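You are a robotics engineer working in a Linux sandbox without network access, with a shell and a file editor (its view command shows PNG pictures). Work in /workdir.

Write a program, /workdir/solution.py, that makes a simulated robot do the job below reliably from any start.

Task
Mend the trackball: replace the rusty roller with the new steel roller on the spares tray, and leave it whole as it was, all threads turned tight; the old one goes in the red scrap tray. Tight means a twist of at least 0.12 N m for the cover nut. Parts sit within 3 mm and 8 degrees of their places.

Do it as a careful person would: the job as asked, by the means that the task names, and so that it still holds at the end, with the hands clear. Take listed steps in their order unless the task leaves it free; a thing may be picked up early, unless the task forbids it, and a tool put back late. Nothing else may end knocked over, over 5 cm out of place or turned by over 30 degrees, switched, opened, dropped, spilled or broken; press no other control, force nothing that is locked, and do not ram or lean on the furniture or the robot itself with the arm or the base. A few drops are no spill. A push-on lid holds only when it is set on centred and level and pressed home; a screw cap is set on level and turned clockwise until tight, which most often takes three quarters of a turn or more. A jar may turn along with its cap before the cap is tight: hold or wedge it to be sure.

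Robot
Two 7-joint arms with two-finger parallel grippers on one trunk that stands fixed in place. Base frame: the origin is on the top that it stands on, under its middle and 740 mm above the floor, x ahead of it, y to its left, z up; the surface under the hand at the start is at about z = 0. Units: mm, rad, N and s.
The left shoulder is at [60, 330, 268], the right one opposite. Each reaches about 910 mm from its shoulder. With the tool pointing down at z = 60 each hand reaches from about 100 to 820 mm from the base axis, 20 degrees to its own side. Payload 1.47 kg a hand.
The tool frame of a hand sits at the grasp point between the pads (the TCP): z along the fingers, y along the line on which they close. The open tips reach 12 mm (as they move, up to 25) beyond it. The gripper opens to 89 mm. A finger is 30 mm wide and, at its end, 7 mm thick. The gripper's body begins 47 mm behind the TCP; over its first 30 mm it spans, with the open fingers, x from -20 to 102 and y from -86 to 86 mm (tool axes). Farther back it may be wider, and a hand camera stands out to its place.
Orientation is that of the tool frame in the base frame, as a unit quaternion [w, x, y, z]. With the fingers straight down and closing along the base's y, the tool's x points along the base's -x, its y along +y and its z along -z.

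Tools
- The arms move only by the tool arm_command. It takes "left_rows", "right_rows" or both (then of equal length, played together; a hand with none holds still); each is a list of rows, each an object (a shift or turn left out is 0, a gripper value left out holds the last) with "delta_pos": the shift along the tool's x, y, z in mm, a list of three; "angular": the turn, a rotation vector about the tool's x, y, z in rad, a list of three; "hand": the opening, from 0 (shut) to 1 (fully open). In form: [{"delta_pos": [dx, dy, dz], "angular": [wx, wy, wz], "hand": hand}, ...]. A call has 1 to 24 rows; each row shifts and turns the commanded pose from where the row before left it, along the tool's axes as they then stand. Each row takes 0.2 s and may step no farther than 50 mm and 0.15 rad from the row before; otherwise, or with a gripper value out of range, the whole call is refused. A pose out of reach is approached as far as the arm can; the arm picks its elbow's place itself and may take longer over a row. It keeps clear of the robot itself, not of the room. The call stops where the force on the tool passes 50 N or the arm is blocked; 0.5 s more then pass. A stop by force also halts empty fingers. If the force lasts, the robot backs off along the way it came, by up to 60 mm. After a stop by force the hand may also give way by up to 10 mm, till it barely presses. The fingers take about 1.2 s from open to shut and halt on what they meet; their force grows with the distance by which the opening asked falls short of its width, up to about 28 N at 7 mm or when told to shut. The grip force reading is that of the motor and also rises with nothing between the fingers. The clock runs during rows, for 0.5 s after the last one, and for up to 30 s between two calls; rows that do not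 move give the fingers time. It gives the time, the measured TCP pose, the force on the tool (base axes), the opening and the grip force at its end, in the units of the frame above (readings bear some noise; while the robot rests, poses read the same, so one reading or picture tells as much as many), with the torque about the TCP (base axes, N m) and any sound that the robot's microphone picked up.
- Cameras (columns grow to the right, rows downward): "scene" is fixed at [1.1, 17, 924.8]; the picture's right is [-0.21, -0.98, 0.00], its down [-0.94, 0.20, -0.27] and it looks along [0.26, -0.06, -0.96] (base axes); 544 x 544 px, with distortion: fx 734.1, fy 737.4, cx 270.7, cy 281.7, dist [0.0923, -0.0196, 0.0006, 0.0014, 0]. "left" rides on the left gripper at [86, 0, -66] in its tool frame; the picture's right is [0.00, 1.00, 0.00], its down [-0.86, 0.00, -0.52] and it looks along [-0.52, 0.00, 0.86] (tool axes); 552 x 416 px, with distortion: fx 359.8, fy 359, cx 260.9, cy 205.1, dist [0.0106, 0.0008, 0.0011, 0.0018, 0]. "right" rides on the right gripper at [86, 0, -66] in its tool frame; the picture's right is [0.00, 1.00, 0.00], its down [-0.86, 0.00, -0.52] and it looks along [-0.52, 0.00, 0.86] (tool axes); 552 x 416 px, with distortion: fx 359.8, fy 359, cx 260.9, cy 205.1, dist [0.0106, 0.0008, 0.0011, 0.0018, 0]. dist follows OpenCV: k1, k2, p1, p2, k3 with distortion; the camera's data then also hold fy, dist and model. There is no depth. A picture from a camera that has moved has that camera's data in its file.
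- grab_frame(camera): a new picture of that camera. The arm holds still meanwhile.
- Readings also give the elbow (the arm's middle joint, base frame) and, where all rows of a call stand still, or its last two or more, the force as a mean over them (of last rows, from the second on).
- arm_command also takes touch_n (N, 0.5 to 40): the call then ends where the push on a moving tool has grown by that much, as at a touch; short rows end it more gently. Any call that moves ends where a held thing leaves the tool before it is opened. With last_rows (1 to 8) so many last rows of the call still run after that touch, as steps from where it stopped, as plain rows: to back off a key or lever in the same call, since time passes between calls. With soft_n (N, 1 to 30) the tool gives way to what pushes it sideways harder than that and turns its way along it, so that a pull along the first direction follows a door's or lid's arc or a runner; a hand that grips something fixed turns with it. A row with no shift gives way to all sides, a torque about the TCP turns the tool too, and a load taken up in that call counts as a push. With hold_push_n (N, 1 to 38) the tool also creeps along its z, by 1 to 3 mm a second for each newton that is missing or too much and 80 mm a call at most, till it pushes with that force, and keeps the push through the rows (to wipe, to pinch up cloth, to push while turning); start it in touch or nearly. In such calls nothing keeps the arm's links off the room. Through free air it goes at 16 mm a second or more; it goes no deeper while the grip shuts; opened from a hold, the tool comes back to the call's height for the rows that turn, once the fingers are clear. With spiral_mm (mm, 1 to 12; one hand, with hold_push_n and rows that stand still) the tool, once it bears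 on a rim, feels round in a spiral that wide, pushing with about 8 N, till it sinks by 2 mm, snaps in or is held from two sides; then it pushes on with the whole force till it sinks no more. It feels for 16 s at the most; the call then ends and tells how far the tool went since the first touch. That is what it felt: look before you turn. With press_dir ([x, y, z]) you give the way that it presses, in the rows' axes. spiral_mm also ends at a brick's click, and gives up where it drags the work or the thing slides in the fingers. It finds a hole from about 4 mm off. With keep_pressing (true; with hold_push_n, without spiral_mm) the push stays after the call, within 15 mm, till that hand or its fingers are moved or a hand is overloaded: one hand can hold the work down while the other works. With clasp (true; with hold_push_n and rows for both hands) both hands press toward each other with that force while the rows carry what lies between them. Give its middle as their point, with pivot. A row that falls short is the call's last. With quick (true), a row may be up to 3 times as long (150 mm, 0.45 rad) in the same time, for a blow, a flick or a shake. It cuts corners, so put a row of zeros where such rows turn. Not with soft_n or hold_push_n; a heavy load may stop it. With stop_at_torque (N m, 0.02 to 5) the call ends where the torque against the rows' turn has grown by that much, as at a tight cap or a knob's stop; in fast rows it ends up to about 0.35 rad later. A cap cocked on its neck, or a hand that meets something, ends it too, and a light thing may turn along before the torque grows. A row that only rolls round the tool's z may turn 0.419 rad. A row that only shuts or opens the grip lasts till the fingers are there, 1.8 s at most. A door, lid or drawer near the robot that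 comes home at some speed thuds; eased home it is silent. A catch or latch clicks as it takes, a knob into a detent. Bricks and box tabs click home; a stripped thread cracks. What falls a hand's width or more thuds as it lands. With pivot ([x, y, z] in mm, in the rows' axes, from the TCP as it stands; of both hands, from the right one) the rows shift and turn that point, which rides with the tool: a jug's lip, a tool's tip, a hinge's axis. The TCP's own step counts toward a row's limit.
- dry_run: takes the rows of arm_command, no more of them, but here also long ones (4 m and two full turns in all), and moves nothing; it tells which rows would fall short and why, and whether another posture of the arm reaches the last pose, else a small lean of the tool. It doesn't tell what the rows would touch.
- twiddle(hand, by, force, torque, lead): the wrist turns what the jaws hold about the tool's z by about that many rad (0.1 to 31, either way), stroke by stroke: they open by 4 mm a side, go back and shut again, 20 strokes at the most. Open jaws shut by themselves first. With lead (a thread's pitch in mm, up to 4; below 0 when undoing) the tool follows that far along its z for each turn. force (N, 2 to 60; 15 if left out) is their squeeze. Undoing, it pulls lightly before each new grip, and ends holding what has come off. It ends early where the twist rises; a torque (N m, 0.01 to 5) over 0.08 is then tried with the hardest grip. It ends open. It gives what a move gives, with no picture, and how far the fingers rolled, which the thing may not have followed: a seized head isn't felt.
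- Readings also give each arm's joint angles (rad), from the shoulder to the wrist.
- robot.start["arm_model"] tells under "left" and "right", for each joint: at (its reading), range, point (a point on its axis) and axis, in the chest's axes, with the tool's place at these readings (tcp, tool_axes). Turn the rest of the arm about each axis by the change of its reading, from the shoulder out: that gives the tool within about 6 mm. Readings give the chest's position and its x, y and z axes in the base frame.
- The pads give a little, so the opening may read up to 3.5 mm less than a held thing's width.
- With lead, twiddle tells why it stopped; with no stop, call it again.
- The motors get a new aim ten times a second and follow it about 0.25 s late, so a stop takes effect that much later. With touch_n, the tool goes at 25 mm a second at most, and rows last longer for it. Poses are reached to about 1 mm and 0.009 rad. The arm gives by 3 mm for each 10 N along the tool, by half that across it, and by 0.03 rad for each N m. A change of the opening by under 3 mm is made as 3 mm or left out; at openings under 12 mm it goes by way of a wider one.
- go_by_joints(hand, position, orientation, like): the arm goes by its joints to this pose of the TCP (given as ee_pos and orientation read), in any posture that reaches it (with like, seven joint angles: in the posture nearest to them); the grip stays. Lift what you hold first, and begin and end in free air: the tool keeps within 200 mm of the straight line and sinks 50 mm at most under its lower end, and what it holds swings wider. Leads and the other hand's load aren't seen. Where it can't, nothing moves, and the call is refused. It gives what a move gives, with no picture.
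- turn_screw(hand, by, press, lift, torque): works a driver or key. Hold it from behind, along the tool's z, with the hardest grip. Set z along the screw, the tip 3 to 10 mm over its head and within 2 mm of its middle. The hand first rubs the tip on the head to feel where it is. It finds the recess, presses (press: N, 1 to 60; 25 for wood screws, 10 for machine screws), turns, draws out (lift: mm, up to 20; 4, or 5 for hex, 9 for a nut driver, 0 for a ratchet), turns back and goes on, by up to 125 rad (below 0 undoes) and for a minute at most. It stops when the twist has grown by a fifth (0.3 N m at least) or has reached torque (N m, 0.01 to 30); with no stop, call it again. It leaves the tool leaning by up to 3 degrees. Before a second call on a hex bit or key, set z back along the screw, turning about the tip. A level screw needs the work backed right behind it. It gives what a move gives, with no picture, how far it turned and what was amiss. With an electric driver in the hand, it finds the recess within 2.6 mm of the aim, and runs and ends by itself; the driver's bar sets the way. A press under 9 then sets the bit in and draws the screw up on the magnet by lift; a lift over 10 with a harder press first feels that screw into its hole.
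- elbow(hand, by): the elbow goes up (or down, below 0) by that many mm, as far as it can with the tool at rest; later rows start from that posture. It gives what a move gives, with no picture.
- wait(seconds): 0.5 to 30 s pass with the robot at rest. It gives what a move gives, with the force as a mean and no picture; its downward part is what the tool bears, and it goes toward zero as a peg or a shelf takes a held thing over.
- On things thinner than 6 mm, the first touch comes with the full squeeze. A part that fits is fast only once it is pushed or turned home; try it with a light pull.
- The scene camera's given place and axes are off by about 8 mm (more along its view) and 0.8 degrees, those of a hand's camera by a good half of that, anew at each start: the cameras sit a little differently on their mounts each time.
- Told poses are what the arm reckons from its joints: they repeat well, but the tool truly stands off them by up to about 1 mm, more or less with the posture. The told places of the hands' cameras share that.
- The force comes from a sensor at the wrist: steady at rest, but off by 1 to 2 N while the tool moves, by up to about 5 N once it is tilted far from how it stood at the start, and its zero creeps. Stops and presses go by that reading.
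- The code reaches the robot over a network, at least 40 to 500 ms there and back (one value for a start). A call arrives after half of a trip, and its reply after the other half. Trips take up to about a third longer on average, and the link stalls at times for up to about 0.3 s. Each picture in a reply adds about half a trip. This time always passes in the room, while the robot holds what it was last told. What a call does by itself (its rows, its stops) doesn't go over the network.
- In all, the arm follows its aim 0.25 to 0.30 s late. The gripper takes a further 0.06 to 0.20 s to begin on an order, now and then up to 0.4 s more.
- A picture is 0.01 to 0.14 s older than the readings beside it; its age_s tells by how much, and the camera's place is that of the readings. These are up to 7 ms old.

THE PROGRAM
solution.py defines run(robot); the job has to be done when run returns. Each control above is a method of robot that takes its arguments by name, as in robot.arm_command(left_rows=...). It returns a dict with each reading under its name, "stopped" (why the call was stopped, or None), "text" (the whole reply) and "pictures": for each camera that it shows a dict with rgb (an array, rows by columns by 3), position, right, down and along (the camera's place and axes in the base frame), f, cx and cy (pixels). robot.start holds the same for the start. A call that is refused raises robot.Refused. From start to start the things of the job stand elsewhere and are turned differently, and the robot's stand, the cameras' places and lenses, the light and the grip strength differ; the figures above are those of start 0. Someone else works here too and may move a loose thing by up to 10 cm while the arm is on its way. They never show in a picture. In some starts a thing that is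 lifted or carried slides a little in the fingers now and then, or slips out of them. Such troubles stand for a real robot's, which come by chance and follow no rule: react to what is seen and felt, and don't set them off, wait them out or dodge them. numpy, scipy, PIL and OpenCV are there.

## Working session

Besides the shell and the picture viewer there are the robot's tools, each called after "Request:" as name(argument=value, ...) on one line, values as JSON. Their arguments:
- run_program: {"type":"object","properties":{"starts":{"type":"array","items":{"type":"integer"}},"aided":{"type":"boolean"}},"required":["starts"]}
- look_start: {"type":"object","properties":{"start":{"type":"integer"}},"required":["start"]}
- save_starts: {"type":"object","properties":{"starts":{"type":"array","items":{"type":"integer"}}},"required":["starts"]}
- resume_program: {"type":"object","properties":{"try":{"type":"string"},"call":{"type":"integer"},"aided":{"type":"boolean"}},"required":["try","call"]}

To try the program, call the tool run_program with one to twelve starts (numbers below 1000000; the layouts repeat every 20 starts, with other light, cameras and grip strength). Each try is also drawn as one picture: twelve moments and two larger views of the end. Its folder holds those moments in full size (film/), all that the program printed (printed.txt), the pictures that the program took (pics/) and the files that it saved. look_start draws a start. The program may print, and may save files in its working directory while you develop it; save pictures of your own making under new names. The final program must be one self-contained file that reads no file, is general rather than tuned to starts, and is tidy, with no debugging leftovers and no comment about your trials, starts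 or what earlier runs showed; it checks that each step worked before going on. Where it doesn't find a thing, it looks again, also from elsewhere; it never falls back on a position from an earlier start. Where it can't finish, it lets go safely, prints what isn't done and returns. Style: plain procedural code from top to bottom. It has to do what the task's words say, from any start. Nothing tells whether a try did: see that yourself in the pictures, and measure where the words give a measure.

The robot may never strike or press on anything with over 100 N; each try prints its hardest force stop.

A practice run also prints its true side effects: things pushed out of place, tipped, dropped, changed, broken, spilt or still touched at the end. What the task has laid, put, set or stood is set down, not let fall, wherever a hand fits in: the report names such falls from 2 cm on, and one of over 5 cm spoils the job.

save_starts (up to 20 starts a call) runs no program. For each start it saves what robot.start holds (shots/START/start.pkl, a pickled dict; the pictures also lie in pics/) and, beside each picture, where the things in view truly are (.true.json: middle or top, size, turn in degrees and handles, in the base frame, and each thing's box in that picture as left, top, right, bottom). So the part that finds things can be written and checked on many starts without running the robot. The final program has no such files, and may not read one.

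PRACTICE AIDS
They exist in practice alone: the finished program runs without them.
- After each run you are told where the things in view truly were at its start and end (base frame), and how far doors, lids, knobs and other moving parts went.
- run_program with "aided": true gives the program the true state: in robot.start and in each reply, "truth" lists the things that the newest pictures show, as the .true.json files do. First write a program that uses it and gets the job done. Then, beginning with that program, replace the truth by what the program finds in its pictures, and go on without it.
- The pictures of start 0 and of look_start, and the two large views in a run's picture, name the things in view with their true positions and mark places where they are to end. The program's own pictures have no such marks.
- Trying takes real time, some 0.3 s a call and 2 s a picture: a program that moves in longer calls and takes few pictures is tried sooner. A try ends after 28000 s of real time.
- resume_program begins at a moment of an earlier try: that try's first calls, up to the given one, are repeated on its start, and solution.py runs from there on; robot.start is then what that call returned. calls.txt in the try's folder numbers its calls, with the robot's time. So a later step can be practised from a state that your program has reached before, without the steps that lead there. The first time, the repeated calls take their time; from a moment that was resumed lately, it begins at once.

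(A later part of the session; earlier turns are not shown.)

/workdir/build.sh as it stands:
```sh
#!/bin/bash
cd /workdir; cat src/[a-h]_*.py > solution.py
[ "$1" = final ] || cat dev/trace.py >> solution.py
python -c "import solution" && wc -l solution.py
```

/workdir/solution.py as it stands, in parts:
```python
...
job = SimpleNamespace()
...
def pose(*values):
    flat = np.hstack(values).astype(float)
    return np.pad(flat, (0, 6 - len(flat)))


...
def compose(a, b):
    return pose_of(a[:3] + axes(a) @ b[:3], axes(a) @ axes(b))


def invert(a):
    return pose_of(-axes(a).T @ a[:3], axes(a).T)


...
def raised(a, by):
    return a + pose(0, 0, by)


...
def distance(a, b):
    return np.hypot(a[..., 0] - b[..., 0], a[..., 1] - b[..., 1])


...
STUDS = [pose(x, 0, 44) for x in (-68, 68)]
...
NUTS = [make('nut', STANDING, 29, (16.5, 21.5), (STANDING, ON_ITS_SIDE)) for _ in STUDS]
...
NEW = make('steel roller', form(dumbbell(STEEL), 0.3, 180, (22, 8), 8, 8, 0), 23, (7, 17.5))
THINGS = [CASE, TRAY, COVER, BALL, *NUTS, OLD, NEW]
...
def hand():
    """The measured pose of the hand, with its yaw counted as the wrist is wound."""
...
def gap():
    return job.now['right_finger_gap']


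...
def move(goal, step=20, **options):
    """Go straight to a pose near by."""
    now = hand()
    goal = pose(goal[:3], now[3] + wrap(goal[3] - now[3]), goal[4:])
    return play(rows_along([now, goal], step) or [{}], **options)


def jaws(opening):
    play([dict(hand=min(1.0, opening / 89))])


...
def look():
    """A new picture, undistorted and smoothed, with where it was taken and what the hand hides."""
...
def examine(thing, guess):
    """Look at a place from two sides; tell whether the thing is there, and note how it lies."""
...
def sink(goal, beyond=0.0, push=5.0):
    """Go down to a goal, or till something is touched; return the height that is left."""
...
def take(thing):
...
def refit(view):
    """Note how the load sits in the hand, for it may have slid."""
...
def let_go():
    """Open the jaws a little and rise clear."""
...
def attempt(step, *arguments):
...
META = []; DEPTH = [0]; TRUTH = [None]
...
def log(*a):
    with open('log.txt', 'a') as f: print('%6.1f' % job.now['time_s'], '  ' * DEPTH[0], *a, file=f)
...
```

```bash
cd /workdir; for s in 2 7 12 8; do echo == $s; grep -E "REL|take steel" runs/024_start$s/log.txt | sed -E "s/, 'v[0-9]+'//g" | cut -c1-200; done
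```

```text
== 2
 263.6  take steel roller gap 15.7 force 20.1 [  0.6   0.  -20.8   0.1  -0.7   0.1]
 274.1  REL 15.7 22.7 ([356.0, -303.0, 8.0], 65.0, 1) ([356.0, -303.0, 8.0], 65.0, 0) ([356.0, -303.0, 8.0], 65.0, 0)
 316.4  take steel roller gap 15.7 force 19.9 [  0.7   0.  -20.9  -0.3   0.4   0.2]
 326.9  REL 15.7 22.7 ([355.0, -303.0, 8.0], 65.0, 1) ([355.0, -303.0, 8.0], 65.0, 0) ([355.0, -303.0, 8.0], 65.0, 0)
 368.8  take steel roller gap 15.7 force 19.8 [ 18.5   0.  -20.6   0.1   0.2  -0.4]
 379.4  REL 15.7 22.7 ([356.0, -303.0, 8.0], 64.0, 0) ([356.0, -303.0, 8.0], 64.0, 0) ([356.0, -303.0, 8.0], 64.0, 0)
 422.1  take steel roller gap 9.9 force 20.2 [ -0.6   0.  -21.5  -0.4  -0.1  -0.1]
 433.3  REL 9.9 22.7 ([356.0, -302.0, 8.0], 64.0, 0) ([356.0, -302.0, 8.0], 64.0, 0) ([358.0, -303.0, 8.0], 64.0, 22)
 475.0  take steel roller gap 9.9 force 20.0 [ -0.5   0.  -20.7  -0.2  -0.2  -0.1]
 485.9  REL 9.9 22.7 ([357.0, -302.0, 8.0], 66.0, 21) ([354.0, -301.0, 8.0], 66.0, 16) ([354.0, -301.0, 21.0], 66.0, 29)
 527.9  take steel roller gap 16.0 force 20.2 [ 19.2   0.  -21.7  -0.1   0.4   0.2]
 538.6  REL 16.0 22.7 ([353.0, -307.0, 8.0], 64.0, 68) ([356.0, -309.0, 8.0], 64.0, 90) ([356.0, -309.0, 8.0], 64.0, 90)
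== 7
 205.2  take steel roller gap 15.5 force 24.2 [  0.1   0.  -20.6   0.1  -0.8   0.4]
 214.6  REL 15.5 22.9 ([346.0, -201.0, 8.0], 123.0, 1) ([346.0, -201.0, 8.0], 123.0, 0) ([346.0, -201.0, 8.0], 123.0, 0)
 252.1  take steel roller gap 10.1 force 23.5 [ -0.3   0.  -21.6   0.4  -0.6   0.1]
 260.8  REL 10.1 22.9 ([347.0, -200.0, 8.0], 123.0, 1) ([346.0, -200.0, 8.0], 123.0, 0) ([346.0, -200.0, 8.0], 123.0, 0)
 297.9  take steel roller gap 16.0 force 23.2 [-18.8   0.  -21.    0.2  -0.9   0.4]
 306.5  REL 16.0 22.9 ([346.0, -200.0, 8.0], 123.0, 0) ([345.0, -200.0, 8.0], 123.0, 0) ([345.0, -200.0, 8.0], 123.0, 0)
 343.9  take steel roller gap 15.5 force 23.7 [  0.3   0.  -20.8  -0.2  -0.7   0.3]
 352.3  REL 15.5 22.9 ([345.0, -199.0, 8.0], 123.0, 0) ([345.0, -199.0, 8.0], 123.0, 0) ([345.0, -199.0, 8.0], 123.0, 0)
 390.3  take steel roller gap 16.0 force 23.9 [  0.6   0.  -21.1   0.2  -1.1   0.3]
 399.0  REL 16.0 22.9 ([346.0, -198.0, 8.0], 125.0, 2) ([346.0, -198.0, 8.0], 125.0, 0) ([346.0, -198.0, 8.0], 125.0, 0)
 436.3  take steel roller gap 15.5 force 23.6 [-18.9   0.  -20.5  -0.3  -0.1   0.1]
 444.9  REL 15.5 22.9 ([345.0, -197.0, 8.0], 125.0, 1) ([345.0, -197.0, 8.0], 125.0, 0) ([345.0, -197.0, 8.0], 125.0, 0)
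== 12
 258.6  take steel roller gap 15.6 force 28.0 [ -0.5   0.  -21.3   0.1  -2.8   0.1]
 268.8  REL 15.6 22.8 ([243.0, -69.0, 8.0], -11.0, 0) ([243.0, -69.0, 8.0], -11.0, 0) ([243.0, -69.0, 8.0], -11.0, 0)
 297.5  take steel roller gap 10.0 force 28.3 [ -0.2   0.  -21.4   0.1  -2.3  -0.2]
 308.5  REL 10.0 22.8 ([245.0, -68.0, 8.0], -11.0, 3) ([245.0, -65.0, 8.0], -11.0, 9) ([243.0, -65.0, 8.0], -12.0, 56)
 350.9  take steel roller gap 10.0 force 28.1 [  0.2   0.  -21.1   0.4  -1.5   0.1]
 361.7  REL 10.0 22.8 ([243.0, -65.0, 8.0], -13.0, 60) ([243.0, -65.0, 8.0], -12.0, 60) ([243.0, -65.0, 8.0], -12.0, 60)
 390.2  take steel roller gap 15.6 force 27.7 [ -0.2   0.  -21.3  -0.   -2.9   0.1]
 400.7  REL 15.6 22.8 ([242.0, -64.0, 8.0], -12.0, 60) ([242.0, -64.0, 8.0], -12.0, 60) ([242.0, -64.0, 8.0], -12.0, 60)
 429.1  take steel roller gap 15.6 force 27.9 [ -0.1   0.  -20.9   0.1  -3.3  -0.1]
 439.6  REL 15.6 22.8 ([242.0, -64.0, 8.0], -12.0, 60) ([242.0, -64.0, 8.0], -12.0, 60) ([242.0, -64.0, 8.0], -12.0, 60)
 482.2  take steel roller gap 16.0 force 28.1 [-18.6   0.  -21.3   0.2  -1.3  -0. ]
 492.8  REL 16.0 22.8 ([242.0, -64.0, 8.0], -12.0, 61) ([242.0, -64.0, 8.0], -12.0, 60) ([242.0, -64.0, 8.0], -12.0, 60)
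 520.8  take steel roller gap 16.0 force 28.1 [-19.3   0.  -22.   -0.1  -2.7   0.2]
 531.6  REL 16.0 22.8 ([242.0, -63.0, 8.0], -12.0, 59) ([242.0, -63.0, 8.0], -12.0, 60) ([242.0, -63.0, 8.0], -12.0, 60)
 560.7  take steel roller gap 16.0 force 28.3 [-18.4   0.  -22.7   0.   -3.7   0.1]
 571.4  REL 16.0 22.8 ([243.0, -63.0, 8.0], -11.0, 59) ([243.0, -63.0, 8.0], -11.0, 60) ([243.0, -63.0, 8.0], -11.0, 60)
 600.5  take steel roller gap 16.0 force 27.9 [-19.6   0.  -22.3   0.1  -2.7  -0.1]
 611.5  REL 16.0 22.8 ([243.0, -64.0, 8.0], -11.0, 60) ([243.0, -64.0, 8.0], -11.0, 60) ([243.0, -64.0, 8.0], -11.0, 60)
 640.0  take steel roller gap 16.0 force 27.5 [-18.3   0.  -21.8   0.1  -2.3   0.2]
 650.5  REL 16.0 22.8 ([244.0, -62.0, 8.0], -11.0, 59) ([244.0, -63.0, 8.0], -11.0, 60) ([244.0, -63.0, 8.0], -11.0, 60)
 679.1  take steel roller gap 16.0 force 27.3 [-19.    0.  -22.    0.   -2.6  -0.1]
 689.6  REL 16.0 22.8 ([244.0, -61.0, 8.0], -11.0, 59) ([244.0, -62.0, 8.0], -11.0, 60) ([244.0, -62.0, 8.0], -11.0, 60)
 717.8  take steel roller gap 16.0 force 28.0 [-19.5   0.  -22.5  -0.3  -2.9  -0.4]
 728.9  REL 16.0 22.8 ([244.0, -60.0, 8.0], -11.0, 59) ([244.0, -60.0, 8.0], -11.0, 60) ([244.0, -60.0, 8.0], -11.0, 60)
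 757.5  take steel roller gap 16.0 force 28.3 [-19.    0.  -21.6  -0.   -2.6  -0.1]
 768.0  REL 16.0 22.8 ([245.0, -60.0, 8.0], -10.0, 59) ([245.0, -60.0, 8.0], -10.0, 60) ([245.0, -60.0, 8.0], -10.0, 60)
 796.6  take steel roller gap 16.0 force 27.9 [-19.    0.  -21.9   0.2  -2.3  -0. ]
 807.7  REL 16.0 22.8 ([245.0, -60.0, 8.0], -10.0, 60) ([245.0, -60.0, 8.0], -10.0, 60) ([245.0, -60.0, 8.0], -10.0, 60)
 836.4  take steel roller gap 16.0 force 27.9 [-20.1   0.  -21.6  -0.1  -2.5  -0. ]
 847.0  REL 16.0 22.8 ([245.0, -60.0, 8.0], -9.0, 59) ([245.0, -60.0, 8.0], -9.0, 60) ([245.0, -60.0, 8.0], -9.0, 60)
 875.9  take steel roller gap 16.0 force 27.7 [-19.    0.  -22.1   0.3  -2.6   0.2]
 886.5  REL 16.0 22.8 ([245.0, -60.0, 8.0], -9.0, 60) ([245.0, -60.0, 8.0], -9.0, 60) ([245.0, -60.0, 8.0], -9.0, 60)
 914.9  take steel roller gap 16.0 force 27.7 [-18.5   0.  -22.4  -0.1  -2.5  -0.1]
 925.7  REL 16.0 22.8 ([245.0, -59.0, 8.0], -9.0, 60) ([245.0, -59.0, 8.0], -9.0, 60) ([245.0, -59.0, 8.0], -9.0, 60)
== 8
 263.0  take steel roller gap 15.5 force 22.0 [  0.1   0.  -20.8   0.1   3.    0.1]
 272.6  REL 15.5 22.8 ([367.0, -159.0, 8.0], -34.0, 1) ([367.0, -159.0, 8.0], -34.0, 0) ([367.0, -159.0, 8.0], -34.0, 0)
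 314.7  take steel roller gap 15.5 force 22.9 [  0.3   0.  -21.4   0.    3.5   0.3]
 325.1  REL 15.5 22.8 ([367.0, -158.0, 8.0], -34.0, 0) ([367.0, -158.0, 8.0], -34.0, 0) ([367.0, -158.0, 8.0], -34.0, 0)
 366.6  take steel roller gap 15.5 force 21.7 [-18.6   0.  -20.9  -0.    3.6   0. ]
 376.6  REL 15.5 22.8 ([367.0, -158.0, 8.0], -33.0, 0) ([367.0, -158.0, 8.0], -33.0, 0) ([367.0, -158.0, 8.0], -33.0, 0)
 406.0  take steel roller gap 16.0 force 22.6 [-18.7   0.  -20.4   0.    2.5  -0.2]
 416.2  REL 16.0 22.8 ([368.0, -158.0, 8.0], -34.0, 0) ([368.0, -158.0, 8.0], -34.0, 0) ([368.0, -158.0, 8.0], -34.0, 0)
 445.3  take steel roller gap 15.5 force 21.7 [-18.6   0.  -19.4   0.3   1.9   0. ]
 455.6  REL 15.5 22.8 ([368.0, -158.0, 8.0], -34.0, 1) ([368.0, -158.0, 8.0], -34.0, 0) ([368.0, -158.0, 8.0], -34.0, 0)
 497.1  take steel roller gap 15.5 force 21.9 [  0.1   0.  -21.   -0.1   3.   -0.1]
 507.3  REL 15.5 22.8 ([369.0, -158.0, 8.0], -34.0, 0) ([369.0, -158.0, 8.0], -34.0, 0) ([369.0, -158.0, 8.0], -34.0, 0)
 548.2  take steel roller gap 10.0 force 22.3 [ -0.2   0.  -21.2  -0.1   0.1   0. ]
 558.5  REL 10.0 22.8 ([369.0, -157.0, 8.0], -34.0, 1) ([370.0, -156.0, 8.0], -34.0, 7) ([370.0, -156.0, 8.0], -34.0, 7)
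 600.8  take steel roller gap 16.0 force 21.7 [-19.5   0.  -20.   -0.1   3.   -0.4]
 610.6  REL 16.0 22.5 ([369.0, -156.0, 8.0], -34.0, 7) ([368.0, -157.0, 8.0], -34.0, 5) ([368.0, -157.0, 8.0], -34.0, 5)
 640.4  take steel roller gap 16.0 force 21.7 [-19.4   0.  -20.2   0.3   2.4  -0.1]
 649.8  REL 16.0 22.5 ([368.0, -158.0, 8.0], -33.0, 7) ([369.0, -156.0, 8.0], -33.0, 10) ([369.0, -157.0, 8.0], -33.0, 5)
 679.6  take steel roller gap 16.0 force 21.9 [-19.    0.  -20.8   0.    2.   -0.1]
 689.8  REL 16.0 22.8 ([369.0, -156.0, 8.0], -33.0, 3) ([369.0, -157.0, 8.0], -33.0, 0) ([369.0, -157.0, 8.0], -33.0, 0)
```

```bash
cd /workdir; python - <<'E'
import cv2, numpy as np
ims=[cv2.imread(f'runs/024_start2/v{n:03d}.png') for n in (88,89,90,56,57,58)]
ims=[cv2.resize(i[230:416,150:400],None,fx=2.4,fy=2.4,interpolation=cv2.INTER_CUBIC) for i in ims]
cv2.imwrite('/tmp/m.png',np.vstack([np.hstack(ims[:3]),np.hstack(ims[3:])]))
E
```

```text
(no output)
```

View /tmp/m.png

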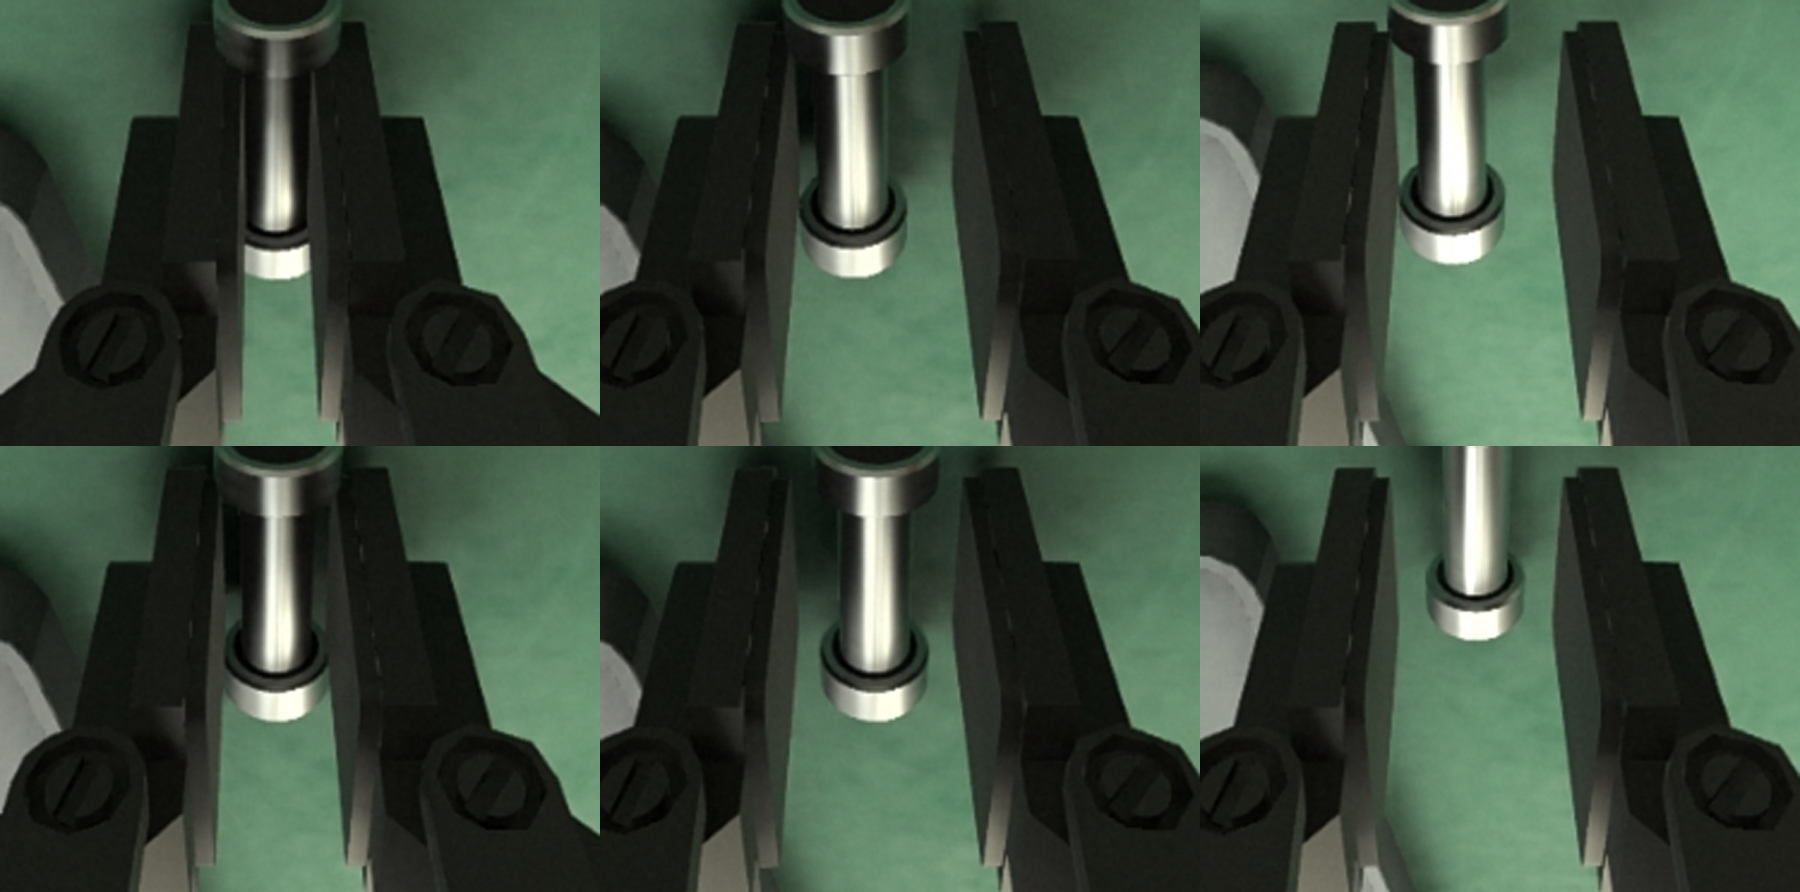

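```bash
cd /workdir; cat > dev/exp.py <<'E'


def true(name, near):
    look()
    T = [t for t in TRUTH[0] if t['name'] == name]
    t = min(T, key=lambda t: distance(np.array(t['centre']), near)) if T else dict(centre=[0, 0, 0], yaw=0, tilt=0)
    return np.round(compose(invert(hand()), pose(t['centre']))[:3], 1).tolist(), t['centre'][2], 'v%d' % (len(META) - 1)
def exp_roller():
    for k in range(12):
        take(NEW)
        for j in range(4):
            if gap() < 12: break
            refit(look())
            here = hand(); jaws(21); move(compose(here, pose(job.grasp[0] if j < 2 else (0.5, -1.0)[j - 2], 0, 0))); jaws(0)
            job.grasp = pose(0, 0, -21)
            log('REGRIP', j, gap(), compose(invert(here), hand())[:3])
        g = gap(); here = hand()
        refit(look())
        move(raised(here, 20)); sink(here, 4, 2); here = hand()
        wide = (23, 34, 44)[k % 3]
        jaws(wide)
        b = true('steel roller', here)
        move(raised(hand(), 15), 15)
        c = true('steel roller', here)
        log('REL', g, gap(), b, c)
        if c[1] > 10:
            move(here); jaws(60); move(raised(hand(), 15), 15); log('WIDER', true('steel roller', here))
        job.held = None; let_go(); NEW.sure = examine(NEW, NEW.pose)
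def _run(robot):
    job.robot, job.now = robot, robot.start
    job.mount = job.held = job.seat = job.home = None
    job.leaflet = 340, 0, -70
    for thing in THINGS: thing.pose, thing.on, thing.sure, thing.misses = None, None, False, 0
    for nut, stud in zip(NUTS, STUDS): nut.stud, nut.undone = stud, 0
    for s in (park_arms, get_bearings, exp_roller): attempt(s)
E
./build.sh; cat dev/exp.py >> solution.py
```

```text
1286 solution.py
```

Request:
run_program(starts=[2,7,12,8,1,6], aided=true)

```text
start 2: the program ran to its end; ended at 623 s after 406 calls; force stops 0; side effects: none; picture: runs/025_start2/film.png
truly, at the start (base frame, mm): trackball case middle [278.0, -134.0, 22.0], turned -40.0 degrees; steel roller middle [356.0, -302.0, 8.0], turned 65.0 degrees; ball middle [278.0, -134.0, 41.0], turned -40.0 degrees; trackball cover middle [278.0, -134.0, 46.0], turned -40.0 degrees; cover nut middle [226.0, -90.0, 44.0], turned -40.0 degrees; cover nut middle [329.0, -177.0, 44.0], turned -40.0 degrees; red scrap tray top [363.0, 119.0, 4.0], turned 74.0 degrees; leaflet middle [556.0, -125.0, 133.0], turned -95.0 degrees; scrap tray middle [363.0, 119.0, 12.0], turned -106.0 degrees; spares tray middle [241.0, -371.0, 8.0], turned -103.0 degrees
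truly, at the end (base frame, mm): trackball case middle [278.0, -134.0, 22.0], turned -40.0 degrees; steel roller middle [325.0, -295.0, 8.0], turned 82.0 degrees; ball middle [278.0, -134.0, 41.0], turned -40.0 degrees; trackball cover middle [278.0, -134.0, 46.0], turned -40.0 degrees; cover nut middle [226.0, -90.0, 44.0], turned -40.0 degrees; cover nut middle [329.0, -177.0, 44.0], turned -40.0 degrees; red scrap tray top [363.0, 119.0, 4.0], turned 74.0 degrees; spares tray middle [231.0, -371.0, 8.0], turned -99.0 degrees; leaflet middle [556.0, -125.0, 133.0], turned -95.0 degrees; scrap tray middle [363.0, 119.0, 12.0], turned -106.0 degrees

start 7: the program ran to its end; ended at 551 s after 407 calls; force stops 0; side effects: none; picture: runs/025_start7/film.png
truly, at the start (base frame, mm): trackball case middle [188.0, -103.0, 22.0], turned -63.0 degrees; steel roller middle [346.0, -201.0, 8.0], turned 122.0 degrees; ball middle [188.0, -103.0, 41.0], turned -63.0 degrees; trackball cover middle [188.0, -103.0, 46.0], turned -63.0 degrees; cover nut middle [157.0, -43.0, 44.0], turned -63.0 degrees; cover nut middle [219.0, -163.0, 44.0], turned -63.0 degrees; red scrap tray top [313.0, 107.0, 4.0], turned 90.0 degrees; leaflet middle [488.0, -85.0, 133.0], turned -89.0 degrees; spares tray middle [228.0, -353.0, 8.0], turned -101.0 degrees; scrap tray middle [313.0, 107.0, 12.0], turned -90.0 degrees
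truly, at the end (base frame, mm): trackball case middle [188.0, -103.0, 22.0], turned -63.0 degrees; steel roller middle [299.0, -232.0, 8.0], turned 134.0 degrees; ball middle [188.0, -103.0, 41.0], turned -63.0 degrees; trackball cover middle [188.0, -103.0, 46.0], turned -63.0 degrees; cover nut middle [157.0, -43.0, 44.0], turned -63.0 degrees; cover nut middle [219.0, -163.0, 44.0], turned -63.0 degrees; red scrap tray top [313.0, 107.0, 4.0], turned 90.0 degrees; spares tray middle [228.0, -353.0, 8.0], turned -101.0 degrees; leaflet middle [488.0, -85.0, 133.0], turned -89.0 degrees; scrap tray middle [313.0, 107.0, 12.0], turned -90.0 degrees

start 12: the program ran to its end; ended at 594 s after 383 calls; force stops 0; side effects: none; picture: runs/025_start12/film.png
truly, at the start (base frame, mm): trackball case middle [188.0, 103.0, 22.0], turned -134.0 degrees; steel roller middle [243.0, -68.0, 8.0], turned -11.0 degrees; ball middle [188.0, 103.0, 41.0], turned -134.0 degrees; trackball cover middle [188.0, 103.0, 46.0], turned -134.0 degrees; cover nut middle [235.0, 152.0, 44.0], turned -134.0 degrees; cover nut middle [140.0, 54.0, 44.0], turned -134.0 degrees; red scrap tray top [365.0, 181.0, 4.0], turned 89.0 degrees; leaflet middle [535.0, 10.0, 133.0], turned -89.0 degrees; scrap tray middle [365.0, 181.0, 12.0], turned -91.0 degrees
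truly, at the end (base frame, mm): trackball case middle [188.0, 103.0, 22.0], turned -134.0 degrees; steel roller middle [236.0, -124.0, 8.0], turned -21.0 degrees; ball middle [188.0, 103.0, 41.0], turned -134.0 degrees; trackball cover middle [188.0, 103.0, 46.0], turned -134.0 degrees; cover nut middle [235.0, 152.0, 44.0], turned -134.0 degrees; cover nut middle [140.0, 54.0, 44.0], turned -134.0 degrees; red scrap tray top [365.0, 181.0, 4.0], turned 89.0 degrees; spares tray middle [252.0, -280.0, 8.0], turned -84.0 degrees; leaflet middle [535.0, 10.0, 133.0], turned -89.0 degrees; scrap tray middle [365.0, 181.0, 12.0], turned -91.0 degrees

start 8: the program ran to its end; ended at 583 s after 381 calls; force stops 0; side effects: none; picture: runs/025_start8/film.png
truly, at the start (base frame, mm): trackball case middle [155.0, -106.0, 22.0], turned -77.0 degrees; steel roller middle [366.0, -159.0, 8.0], turned -35.0 degrees; ball middle [155.0, -106.0, 41.0], turned -77.0 degrees; trackball cover middle [155.0, -106.0, 46.0], turned -77.0 degrees; cover nut middle [139.0, -40.0, 44.0], turned -77.0 degrees; cover nut middle [170.0, -172.0, 44.0], turned -77.0 degrees; red scrap tray top [368.0, 79.0, 4.0], turned 83.0 degrees; leaflet middle [539.0, -145.0, 133.0], turned -92.0 degrees; spares tray middle [269.0, -369.0, 8.0], turned -82.0 degrees; scrap tray middle [368.0, 79.0, 12.0], turned -97.0 degrees
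truly, at the end (base frame, mm): trackball case middle [155.0, -106.0, 22.0], turned -77.0 degrees; steel roller middle [374.0, -153.0, 8.0], turned -37.0 degrees; ball middle [155.0, -106.0, 41.0], turned -77.0 degrees; trackball cover middle [155.0, -106.0, 46.0], turned -77.0 degrees; cover nut middle [139.0, -40.0, 44.0], turned -77.0 degrees; cover nut middle [170.0, -172.0, 44.0], turned -77.0 degrees; red scrap tray top [368.0, 79.0, 4.0], turned 83.0 degrees; leaflet middle [539.0, -145.0, 133.0], turned -92.0 degrees; scrap tray middle [368.0, 79.0, 12.0], turned -97.0 degrees; spares tray middle [269.0, -369.0, 8.0], turned -82.0 degrees

start 1: the program ran to its end; ended at 656 s after 434 calls; force stops 0; side effects: none; picture: runs/025_start1/film.png
truly, at the start (base frame, mm): trackball case middle [218.0, -97.0, 22.0], turned -98.0 degrees; steel roller middle [391.0, -211.0, 8.0], turned -105.0 degrees; ball middle [218.0, -97.0, 41.0], turned -98.0 degrees; trackball cover middle [218.0, -97.0, 46.0], turned -98.0 degrees; cover nut middle [228.0, -30.0, 44.0], turned -98.0 degrees; cover nut middle [208.0, -164.0, 44.0], turned -98.0 degrees; red scrap tray top [388.0, 94.0, 4.0], turned 88.0 degrees; leaflet middle [560.0, -81.0, 133.0], turned -90.0 degrees; scrap tray middle [388.0, 94.0, 12.0], turned -92.0 degrees; spares tray middle [260.0, -380.0, 8.0], turned -73.0 degrees
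truly, at the end (base frame, mm): trackball case middle [216.0, -97.0, 22.0], turned -100.0 degrees; steel roller middle [271.0, -188.0, 8.0], turned -99.0 degrees; ball middle [216.0, -97.0, 41.0], turned -100.0 degrees; trackball cover middle [216.0, -97.0, 46.0], turned -100.0 degrees; cover nut middle [227.0, -30.0, 44.0], turned -100.0 degrees; cover nut middle [204.0, -164.0, 44.0], turned -100.0 degrees; red scrap tray top [388.0, 94.0, 4.0], turned 88.0 degrees; spares tray middle [260.0, -380.0, 8.0], turned -73.0 degrees; leaflet middle [560.0, -81.0, 133.0], turned -90.0 degrees; scrap tray middle [388.0, 94.0, 12.0], turned -92.0 degrees
exp_roller: the grip on the steel roller missed
exp_roller: the grip on the steel roller missed
exp_roller: the grip on the steel roller missed
exp_roller: the grip on the steel roller missed
exp_roller: the grip on the steel roller missed
exp_roller: the grip on the steel roller missed

start 6: the program ran to its end; ended at 615 s after 403 calls; force stops 0; side effects: none; picture: runs/025_start6/film.png
truly, at the start (base frame, mm): trackball case middle [161.0, -51.0, 22.0], turned -65.0 degrees; steel roller middle [356.0, -107.0, 8.0], turned 156.0 degrees; ball middle [161.0, -51.0, 41.0], turned -65.0 degrees; trackball cover middle [161.0, -51.0, 46.0], turned -65.0 degrees; cover nut middle [133.0, 11.0, 44.0], turned -65.0 degrees; cover nut middle [190.0, -113.0, 44.0], turned -65.0 degrees; red scrap tray top [380.0, 104.0, 4.0], turned 94.0 degrees; scrap tray middle [380.0, 104.0, 12.0], turned -86.0 degrees; leaflet middle [558.0, -105.0, 133.0], turned -95.0 degrees; spares tray middle [292.0, -363.0, 8.0], turned -60.0 degrees
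truly, at the end (base frame, mm): trackball case middle [161.0, -51.0, 22.0], turned -65.0 degrees; steel roller middle [371.0, -71.0, 8.0], turned 153.0 degrees; ball middle [161.0, -51.0, 41.0], turned -65.0 degrees; trackball cover middle [161.0, -51.0, 46.0], turned -65.0 degrees; cover nut middle [133.0, 11.0, 44.0], turned -65.0 degrees; cover nut middle [190.0, -113.0, 44.0], turned -65.0 degrees; red scrap tray top [380.0, 104.0, 4.0], turned 94.0 degrees; leaflet middle [558.0, -105.0, 133.0], turned -95.0 degrees; scrap tray middle [380.0, 104.0, 12.0], turned -86.0 degrees; spares tray middle [292.0, -363.0, 8.0], turned -60.0 degrees
```

```bash
cd /workdir; for s in 2 7 12 8 1 6; do echo == $s; grep -E "REL|take steel|REGRIP|WIDER|refit|missed" runs/025_start$s/log.txt | sed -E "s/ERR.*//; s/force [0-9.]+//" | cut -c8-130 | head -48; done | cut -c1-140 | head -170
```

```text
== 2
 take steel roller gap 9.6  [  0.1   0.  -21.4  -0.   -0.8  -0.2]
 refit steel roller v12 0.46 [ -0.5   0.2 -21.4   0.3   0.   -0.2] 
 REL 9.6 22.7 ([0.0, -2.8, -20.6], 8.0, 'v13') ([0.3, -2.8, -35.7], 8.0, 'v14')
 take steel roller gap 16.0  [ -0.7   0.  -21.1  -0.3  -0.6   0. ]
 refit steel roller v18 0.46 [ -0.8   0.4 -20.6   0.   -0.3   0. ] 
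 REGRIP 0 15.7 [-1.2  0.7  0.1]
 refit steel roller v19 0.49 [  0.2   0.3 -20.8  -0.3   0.3   0. ] 
 REGRIP 1 15.7 [-0.1  0.3 -0.4]
 refit steel roller v20 0.43 [  0.4  -0.  -20.7  -0.5   0.4  -0. ] 
 REGRIP 2 9.9 [1.3 0.1 0.4]
 refit steel roller v21 0.45 [ -0.6   0.3 -20.9   0.2   0.1  -0. ] 
 REL 9.9 33.9 ([0.4, 0.2, -20.6], 8.0, 'v22') ([-0.4, 0.4, -35.6], 8.0, 'v23')
 take steel roller gap 9.9  [  0.3   0.  -21.   -0.3  -1.2  -0.4]
 refit steel roller v27 0.48 [ -0.5   0.3 -20.9   0.3  -0.   -0.4] 
 REL 9.9 44.2 ([0.3, -3.9, -20.6], 8.0, 'v28') ([-0.2, -3.8, -35.5], 8.0, 'v29')
 take steel roller gap 9.9  [ -0.3   0.  -20.8   0.1  -0.6   0.1]
 refit steel roller v33 0.43 [ -1.    0.3 -20.8   0.3   0.3   0.1] 
 REL 9.9 22.7 ([0.0, 0.4, -19.9], 8.0, 'v34') ([0.1, 2.6, -21.9], 21.0, 'v35')
 WIDER ([-0.2, 21.2, -18.4], 25.0, 'v36')
 take steel roller gap 9.9  [  0.    0.  -22.3   0.3   0.8   0.1]
 refit steel roller v40 0.48 [ -0.4   0.2 -22.4   0.4   0.1   0.1] 
 REL 9.9 33.9 ([0.0, -1.4, -22.4], 8.0, 'v41') ([0.2, -1.0, -37.3], 8.0, 'v42')
 take steel roller gap 16.0  [  0.3   0.  -20.6   0.7   0.6   0.1]
 refit steel roller v46 0.48 [  0.2   0.4 -20.    0.6   0.4   0.1] 
 REGRIP 0 9.9 [ 1.2  0.3 -0.2]
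 refit steel roller v47 0.49 [ -1.7   0.2 -21.3   0.    2.7   0. ] 
 REL 9.9 43.5 ([-0.6, -7.3, -19.5], 8.0, 'v48') ([-0.6, -7.8, -34.7], 8.0, 'v49')
 take steel roller gap 15.7  [ -0.1   0.  -21.    0.2   0.4   0.2]
 refit steel roller v53 0.49 [ -0.    0.4 -20.7   0.3   0.7   0.2] 
 REGRIP 0 15.7 [-0.   0.1  0. ]
 refit steel roller v54 0.45 [ -0.    0.2 -20.7  -0.1   0.7  -0. ] 
 REGRIP 1 15.7 [ 0.  -0.1 -0. ]
 refit steel roller v55 0.45 [ -0.    0.3 -20.6   0.    0.4   0. ] 
 REGRIP 2 15.7 [1.1 0.2 0.1]
 refit steel roller v56 0.47 [ -1.1   0.2 -20.6   0.4   0.4   0. ] 
 REGRIP 3 9.6 [-1.  -0.  -0.1]
 refit steel roller v57 0.46 [ -0.8   0.3 -20.8   0.6   0.6   0. ] 
 REL 9.6 22.7 ([-0.4, -1.2, -20.2], 8.0, 'v58') ([0.1, 1.5, -35.1], 8.0, 'v59')
 take steel roller gap 16.0  [  0.2   0.  -21.4   0.2   0.5   0.2]
 refit steel roller v63 0.48 [  0.2   0.6 -20.8   0.4   0.5   0.2] 
 REGRIP 0 15.7 [-0.   0.  -0.1]
 refit steel roller v64 0.48 [  0.5   0.8 -20.6   1.    0.    0. ] 
 REGRIP 1 9.9 [ 1.  -0.5  0.2]
 refit steel roller v65 0.46 [ -0.7   0.3 -20.9   0.4   0.1   0. ] 
 REL 9.9 33.9 ([-0.5, -1.2, -20.2], 8.0, 'v66') ([0.1, -1.3, -35.6], 8.0, 'v67')
 take steel roller gap 16.0  [  0.3   0.  -20.3  -0.2  -0.1  -0.2]
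 refit steel roller v71 0.46 [  0.5  -0.1 -19.7  -0.9  -0.1  -0.2] 
 REGRIP 0 9.6 [ 1.1 -1.1  0.4]
== 7
 take steel roller gap 9.7  [ -0.1   0.  -20.6  -0.1  -1.    0.2]
 refit steel roller v12 0.49 [ -1.   -0.2 -20.5  -0.4   0.3   0.2] 
 REL 9.7 22.9 ([-0.2, 0.1, -19.2], 8.0, 'v13') ([0.4, 0.6, -34.6], 8.0, 'v14')
 take steel roller gap 15.5  [  0.1   0.  -20.8   0.1  -0.6  -0.2]
 refit steel roller v18 0.46 [ -0.2  -0.2 -20.2  -0.2   0.2  -0.2] 
 REGRIP 0 15.5 [ 0. -0. -0.]
 refit steel roller v19 0.42 [ -0.4  -0.1 -20.4   0.3   0.5  -0. ] 
 REGRIP 1 15.5 [-0.9  0.4 -0.1]
 refit steel roller v20 0.48 [  0.4  -0.1 -20.3  -0.2   0.7   0. ] 
 REGRIP 2 15.5 [ 1.1 -0.5  0. ]
 refit steel roller v21 0.45 [ -0.5  -0.  -20.3   0.4   0.5  -0. ] 
 REGRIP 3 15.5 [-1.3 -0.5  0.5]
 refit steel roller v22 0.46 [  0.9  -0.1 -20.7  -0.1   0.3   0. ] 
 REL 15.5 33.6 ([1.8, 0.6, -19.6], 8.0, 'v23') ([1.6, -0.4, -34.3], 8.0, 'v24')
 take steel roller gap 10.1  [  0.2   0.  -20.8  -0.3  -1.   -0.2]
 refit steel roller v28 0.47 [ -0.3  -0.1 -20.8   0.   -0.2  -0.2] 
 REL 10.1 44.1 ([0.3, 13.7, -20.3], 8.0, 'v29') ([-0.0, 14.0, -35.6], 8.0, 'v30')
 take steel roller gap 10.1  [ -0.1   0.  -21.3   0.2  -1.9  -0.2]
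 refit steel roller v34 0.47 [ -0.2  -0.2 -21.5   0.3   0.2  -0.2] 
 REL 10.1 22.9 ([0.7, 0.1, -20.9], 8.0, 'v35') ([-0.5, 0.0, -20.7], 23.0, 'v36')
 WIDER ([1.3, 10.0, -36.0], 8.0, 'v37')
 take steel roller gap 16.0  [  0.    0.  -21.1   0.4  -0.9   0. ]
 refit steel roller v41 0.46 [  0.2   0.  -20.5   0.7   0.3  -0. ] 
 REGRIP 0 16.0 [ 0.   0.  -0.1]
 refit steel roller v42 0.47 [  0.1   0.  -20.6   0.5   0.4  -0. ] 
 REGRIP 1 15.5 [0.1 0.1 0. ]
 refit steel roller v43 0.48 [  0.2  -0.3 -20.4  -0.1   0.5   0. ] 
 REGRIP 2 10.1 [ 1.4  0.1 -0.3]
 refit steel roller v44 0.52 [ -1.4  -0.2 -21.1   0.1   2.6  -0. ] 
 REL 10.1 33.6 ([-0.2, 0.5, -19.5], 8.0, 'v45') ([-0.3, 0.2, -34.0], 8.0, 'v46')
 take steel roller gap 10.1  [ -0.2   0.  -21.2   0.3  -1.2   0.2]
 refit steel roller v50 0.49 [ -1.5  -0.1 -21.5   0.4   2.5   0.2] 
 REL 10.1 43.7 ([-0.2, 4.3, -19.7], 8.0, 'v51') ([-0.6, 4.2, -34.9], 8.0, 'v52')
 take steel roller gap 10.1  [  0.2   0.  -21.7  -0.1  -0.3  -0.1]
 refit steel roller v56 0.45 [ -0.8  -0.1 -21.5   0.    0.5  -0.1] 
 REL 10.1 22.9 ([0.3, -0.1, -19.3], 9.0, 'v57') ([-0.0, -0.0, -20.0], 23.0, 'v58')
 WIDER ([-1.3, 2.7, -36.1], 8.0, 'v59')
 take steel roller gap 10.1  [  0.    0.  -20.8  -0.   -0.2  -0.1]
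 refit steel roller v63 0.48 [ -0.7  -0.2 -20.9  -0.1   0.5  -0.1] 
 REL 10.1 33.6 ([0.2, 9.7, -20.2], 8.0, 'v64') ([-0.1, 9.5, -21.2], 22.0, 'v65')
 WIDER ([0.1, 22.4, -18.3], 25.0, 'v66')
 take steel roller gap 10.1  [  0.3   0.  -21.4  -0.    3.4   0. ]
 refit steel roller v70 0.55 [ -0.   -0.  -21.1   0.3   0.2   0. ] 
 REL 10.1 44.1 ([-0.3, 0.7, -20.9], 8.0, 'v71') ([-0.6, -0.1, -35.7], 8.0, 'v72')
 take steel roller gap 15.5  [  0.4   0.  -21.5  -0.2   3.8   0. ]
 refit steel roller v76 0.43 [  0.5  -0.1 -21.4   0.1   0.8  -0. ] 
 REGRIP 0 15.5 [0.4 0.8 0.1]
 refit steel roller v77 0.46 [  0.3  -0.3 -20.9  -0.2   0.3  -0. ] 
== 12
 take steel roller gap 10.0  [ -0.4   0.  -21.4   0.2  -2.3  -0.5]
 refit steel roller v12 0.55 [ -0.8  -0.1 -20.8   0.3   0.   -0.5] 
 REL 10.0 22.8 ([0.5, 3.8, -20.2], 8.0, 'v13') ([-0.4, 4.0, -21.6], 21.0, 'v14')
 WIDER ([-0.4, 23.3, -22.8], 21.0, 'v15')
 take steel roller gap 15.6  [  0.5   0.  -20.6  -0.1   0.4   0.1]
 refit steel roller v19 0.51 [  0.5  -0.2 -19.9  -0.3  -0.3   0.1] 
 REGRIP 0 10.0 [0.9 0.6 0.7]
 refit steel roller v20 0.51 [ -0.3  -0.1 -20.9   0.1  -0.2  -0. ] 
 REL 10.0 33.6 ([-0.3, -2.1, -20.5], 8.0, 'v21') ([0.4, -1.5, -35.8], 8.0, 'v22')
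 take steel roller gap 10.0  [ -0.5   0.  -21.    0.6  -0.3  -0.2]
 refit steel roller v26 0.51 [ -0.6  -0.1 -20.9   0.3  -0.3  -0.2] 
 REL 10.0 43.6 ([0.5, -14.5, -20.2], 8.0, 'v27') ([0.6, -20.8, -29.9], 13.0, 'v28')
 WIDER ([0.4, -28.9, -35.8], 8.0, 'v29')
 take steel roller gap 10.0  [  0.1   0.  -20.8   0.    0.3  -0. ]
 refit steel roller v33 0.50 [ -0.6  -0.  -20.5   0.3   0.1  -0. ] 
 REL 10.0 22.8 ([0.4, -3.6, -20.4], 8.0, 'v34') ([0.0, -3.6, -21.9], 21.0, 'v35')
 WIDER ([-0.2, -22.6, -20.2], 23.0, 'v36')
 take steel roller gap 16.0  [  0.9   0.  -20.1   0.1   1.4   0.2]
 refit steel roller v40 0.53 [  0.7   0.1 -20.    0.6  -0.4   0.2] 
 REGRIP 0 10.0 [0.9 0.8 1.4]
 refit steel roller v41 0.51 [ -0.1  -0.1 -21.2   0.1  -0.5  -0. ] 
 REL 10.0 34.0 ([-0.5, 1.4, -21.1], 8.0, 'v42') ([-0.3, 2.1, -36.0], 8.0, 'v43')
 take steel roller gap 16.0  [ -0.3   0.  -21.4   0.3  -0.    0. ]
 refit steel roller v47 0.51 [ -0.9  -0.1 -20.9   1.   -0.4   0. ] 
 REGRIP 0 10.0 [-1.1 -0.5  0.1]
 refit steel roller v48 0.51 [ -0.2  -0.1 -21.1   0.2  -0.4  -0. ] 
 REL 10.0 43.6 ([0.1, -14.1, -21.0], 8.0, 'v49') ([0.1, -13.9, -22.4], 22.0, 'v50')
 WIDER ([0.8, -23.3, -22.3], 21.0, 'v51')
 take steel roller gap 16.0  [ -0.6   0.  -21.   -0.1   0.4  -0.1]
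 refit steel roller v55 0.52 [ -0.7   0.1 -20.3  -0.   -0.5  -0.1] 
 REGRIP 0 10.0 [-0.6  1.4  0.3]
 refit steel roller v56 0.51 [ -0.4  -0.1 -20.8   0.   -0.3  -0. ] 
 REL 10.0 22.8 ([0.3, 4.0, -20.8], 8.0, 'v57') ([0.9, 3.5, -22.5], 21.0, 'v58')
 WIDER ([-0.4, 23.1, -19.4], 24.0, 'v59')
 take steel roller gap 10.0  [ -0.    0.  -21.   -0.3  -0.9   0.2]
 refit steel roller v63 0.51 [ -0.7  -0.1 -20.8  -0.2   0.1   0.2] 
 REL 10.0 33.6 ([0.6, 2.3, -20.3], 8.0, 'v64') ([0.6, 2.4, -35.0], 8.0, 'v65')
 take steel roller gap 10.0  [  0.3   0.  -21.6  -0.1   0.1  -0.2]
 refit steel roller v69 0.52 [ -0.6  -0.1 -21.5   0.    0.1  -0.2] 
 REL 10.0 43.6 ([0.2, 0.4, -21.1], 8.0, 'v70') ([0.5, 0.7, -36.0], 8.0, 'v71')
 take steel roller gap 10.0  [  0.    0.  -21.4  -0.5  -0.6   0.1]
 refit steel roller v75 0.52 [ -0.7  -0.  -21.2  -0.    0.1   0.1] 
 REL 10.0 22.4 ([0.1, 0.4, -20.7], 8.0, 'v76') ([0.6, 0.6, -36.2], 8.0, 'v77')
 take steel roller gap 10.0  [ -0.2   0.  -20.6  -0.   -0.   -0.2]
 refit steel roller v81 0.51 [ -0.4  -0.1 -20.6  -0.    0.1  -0.2] 
 REL 10.0 33.6 ([0.4, -10.0, -20.4], 8.0, 'v82') ([0.6, -10.3, -21.5], 22.0, 'v83')
 WIDER ([-0.3, -23.3, -21.1], 22.0, 'v84')
 take steel roller gap 10.0  [  0.1   0.  -20.5   0.   -0.5   0.1]
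== 8
 take steel roller gap 15.5  [ -0.3   0.  -20.6   0.    2.7  -0.2]
 refit steel roller v12 0.49 [  0.4  -0.7 -20.5  -1.1  -0.1  -0.2] 
 REGRIP 0 10.0 [ 0.5 -1.1  0.3]
 refit steel roller v13 0.54 [ -0.9  -0.4 -21.3   0.    1.9  -0. ] 
 REL 10.0 22.8 ([0.3, -1.2, -20.2], 8.0, 'v14') ([1.0, -1.4, -35.3], 8.0, 'v15')
 take steel roller gap 9.5  [ -0.7   0.  -20.9   0.    2.9  -0. ]
 refit steel roller v19 0.52 [ -1.3  -0.4 -21.1  -0.2   2.2  -0. ] 
 REL 9.5 33.5 ([-0.9, 0.5, -19.5], 8.0, 'v20') ([-0.2, -0.1, -34.5], 8.0, 'v21')
 take steel roller gap 15.5  [  0.2   0.  -20.8   0.1   2.7   0. ]
 refit steel roller v25 0.44 [  0.4  -0.2 -20.5  -0.2  -0.1   0. ] 
 REGRIP 0 10.0 [ 1.4 -0.1  0.1]
 refit steel roller v26 0.52 [ -0.8  -0.4 -20.9  -0.4   0.6  -0. ] 
 REL 10.0 43.5 ([0.2, 0.2, -19.8], 8.0, 'v27') ([0.1, 0.3, -35.1], 8.0, 'v28')
 take steel roller gap 10.0  [ -0.    0.  -20.8  -0.2   2.6   0.2]
 refit steel roller v32 0.48 [ -0.3  -0.4 -21.1  -0.3   0.3   0.2] 
 REL 10.0 22.8 ([-0.0, 0.3, -20.6], 8.0, 'v33') ([0.4, 0.5, -35.3], 8.0, 'v34')
 take steel roller gap 15.5  [  0.1   0.  -20.9  -0.1   2.6   0.1]
 refit steel roller v38 0.46 [  0.5  -0.5 -20.7  -0.9   0.1   0.1] 
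 REGRIP 0 15.5 [ 0.1  0.1 -0.1]
 refit steel roller v39 0.45 [  0.4  -0.5 -20.7  -0.9   0.2  -0. ] 
 REGRIP 1 10.0 [0.6 0.6 0.2]
 refit steel roller v40 0.52 [ -0.9  -0.4 -21.4  -0.1   1.9  -0. ] 
```

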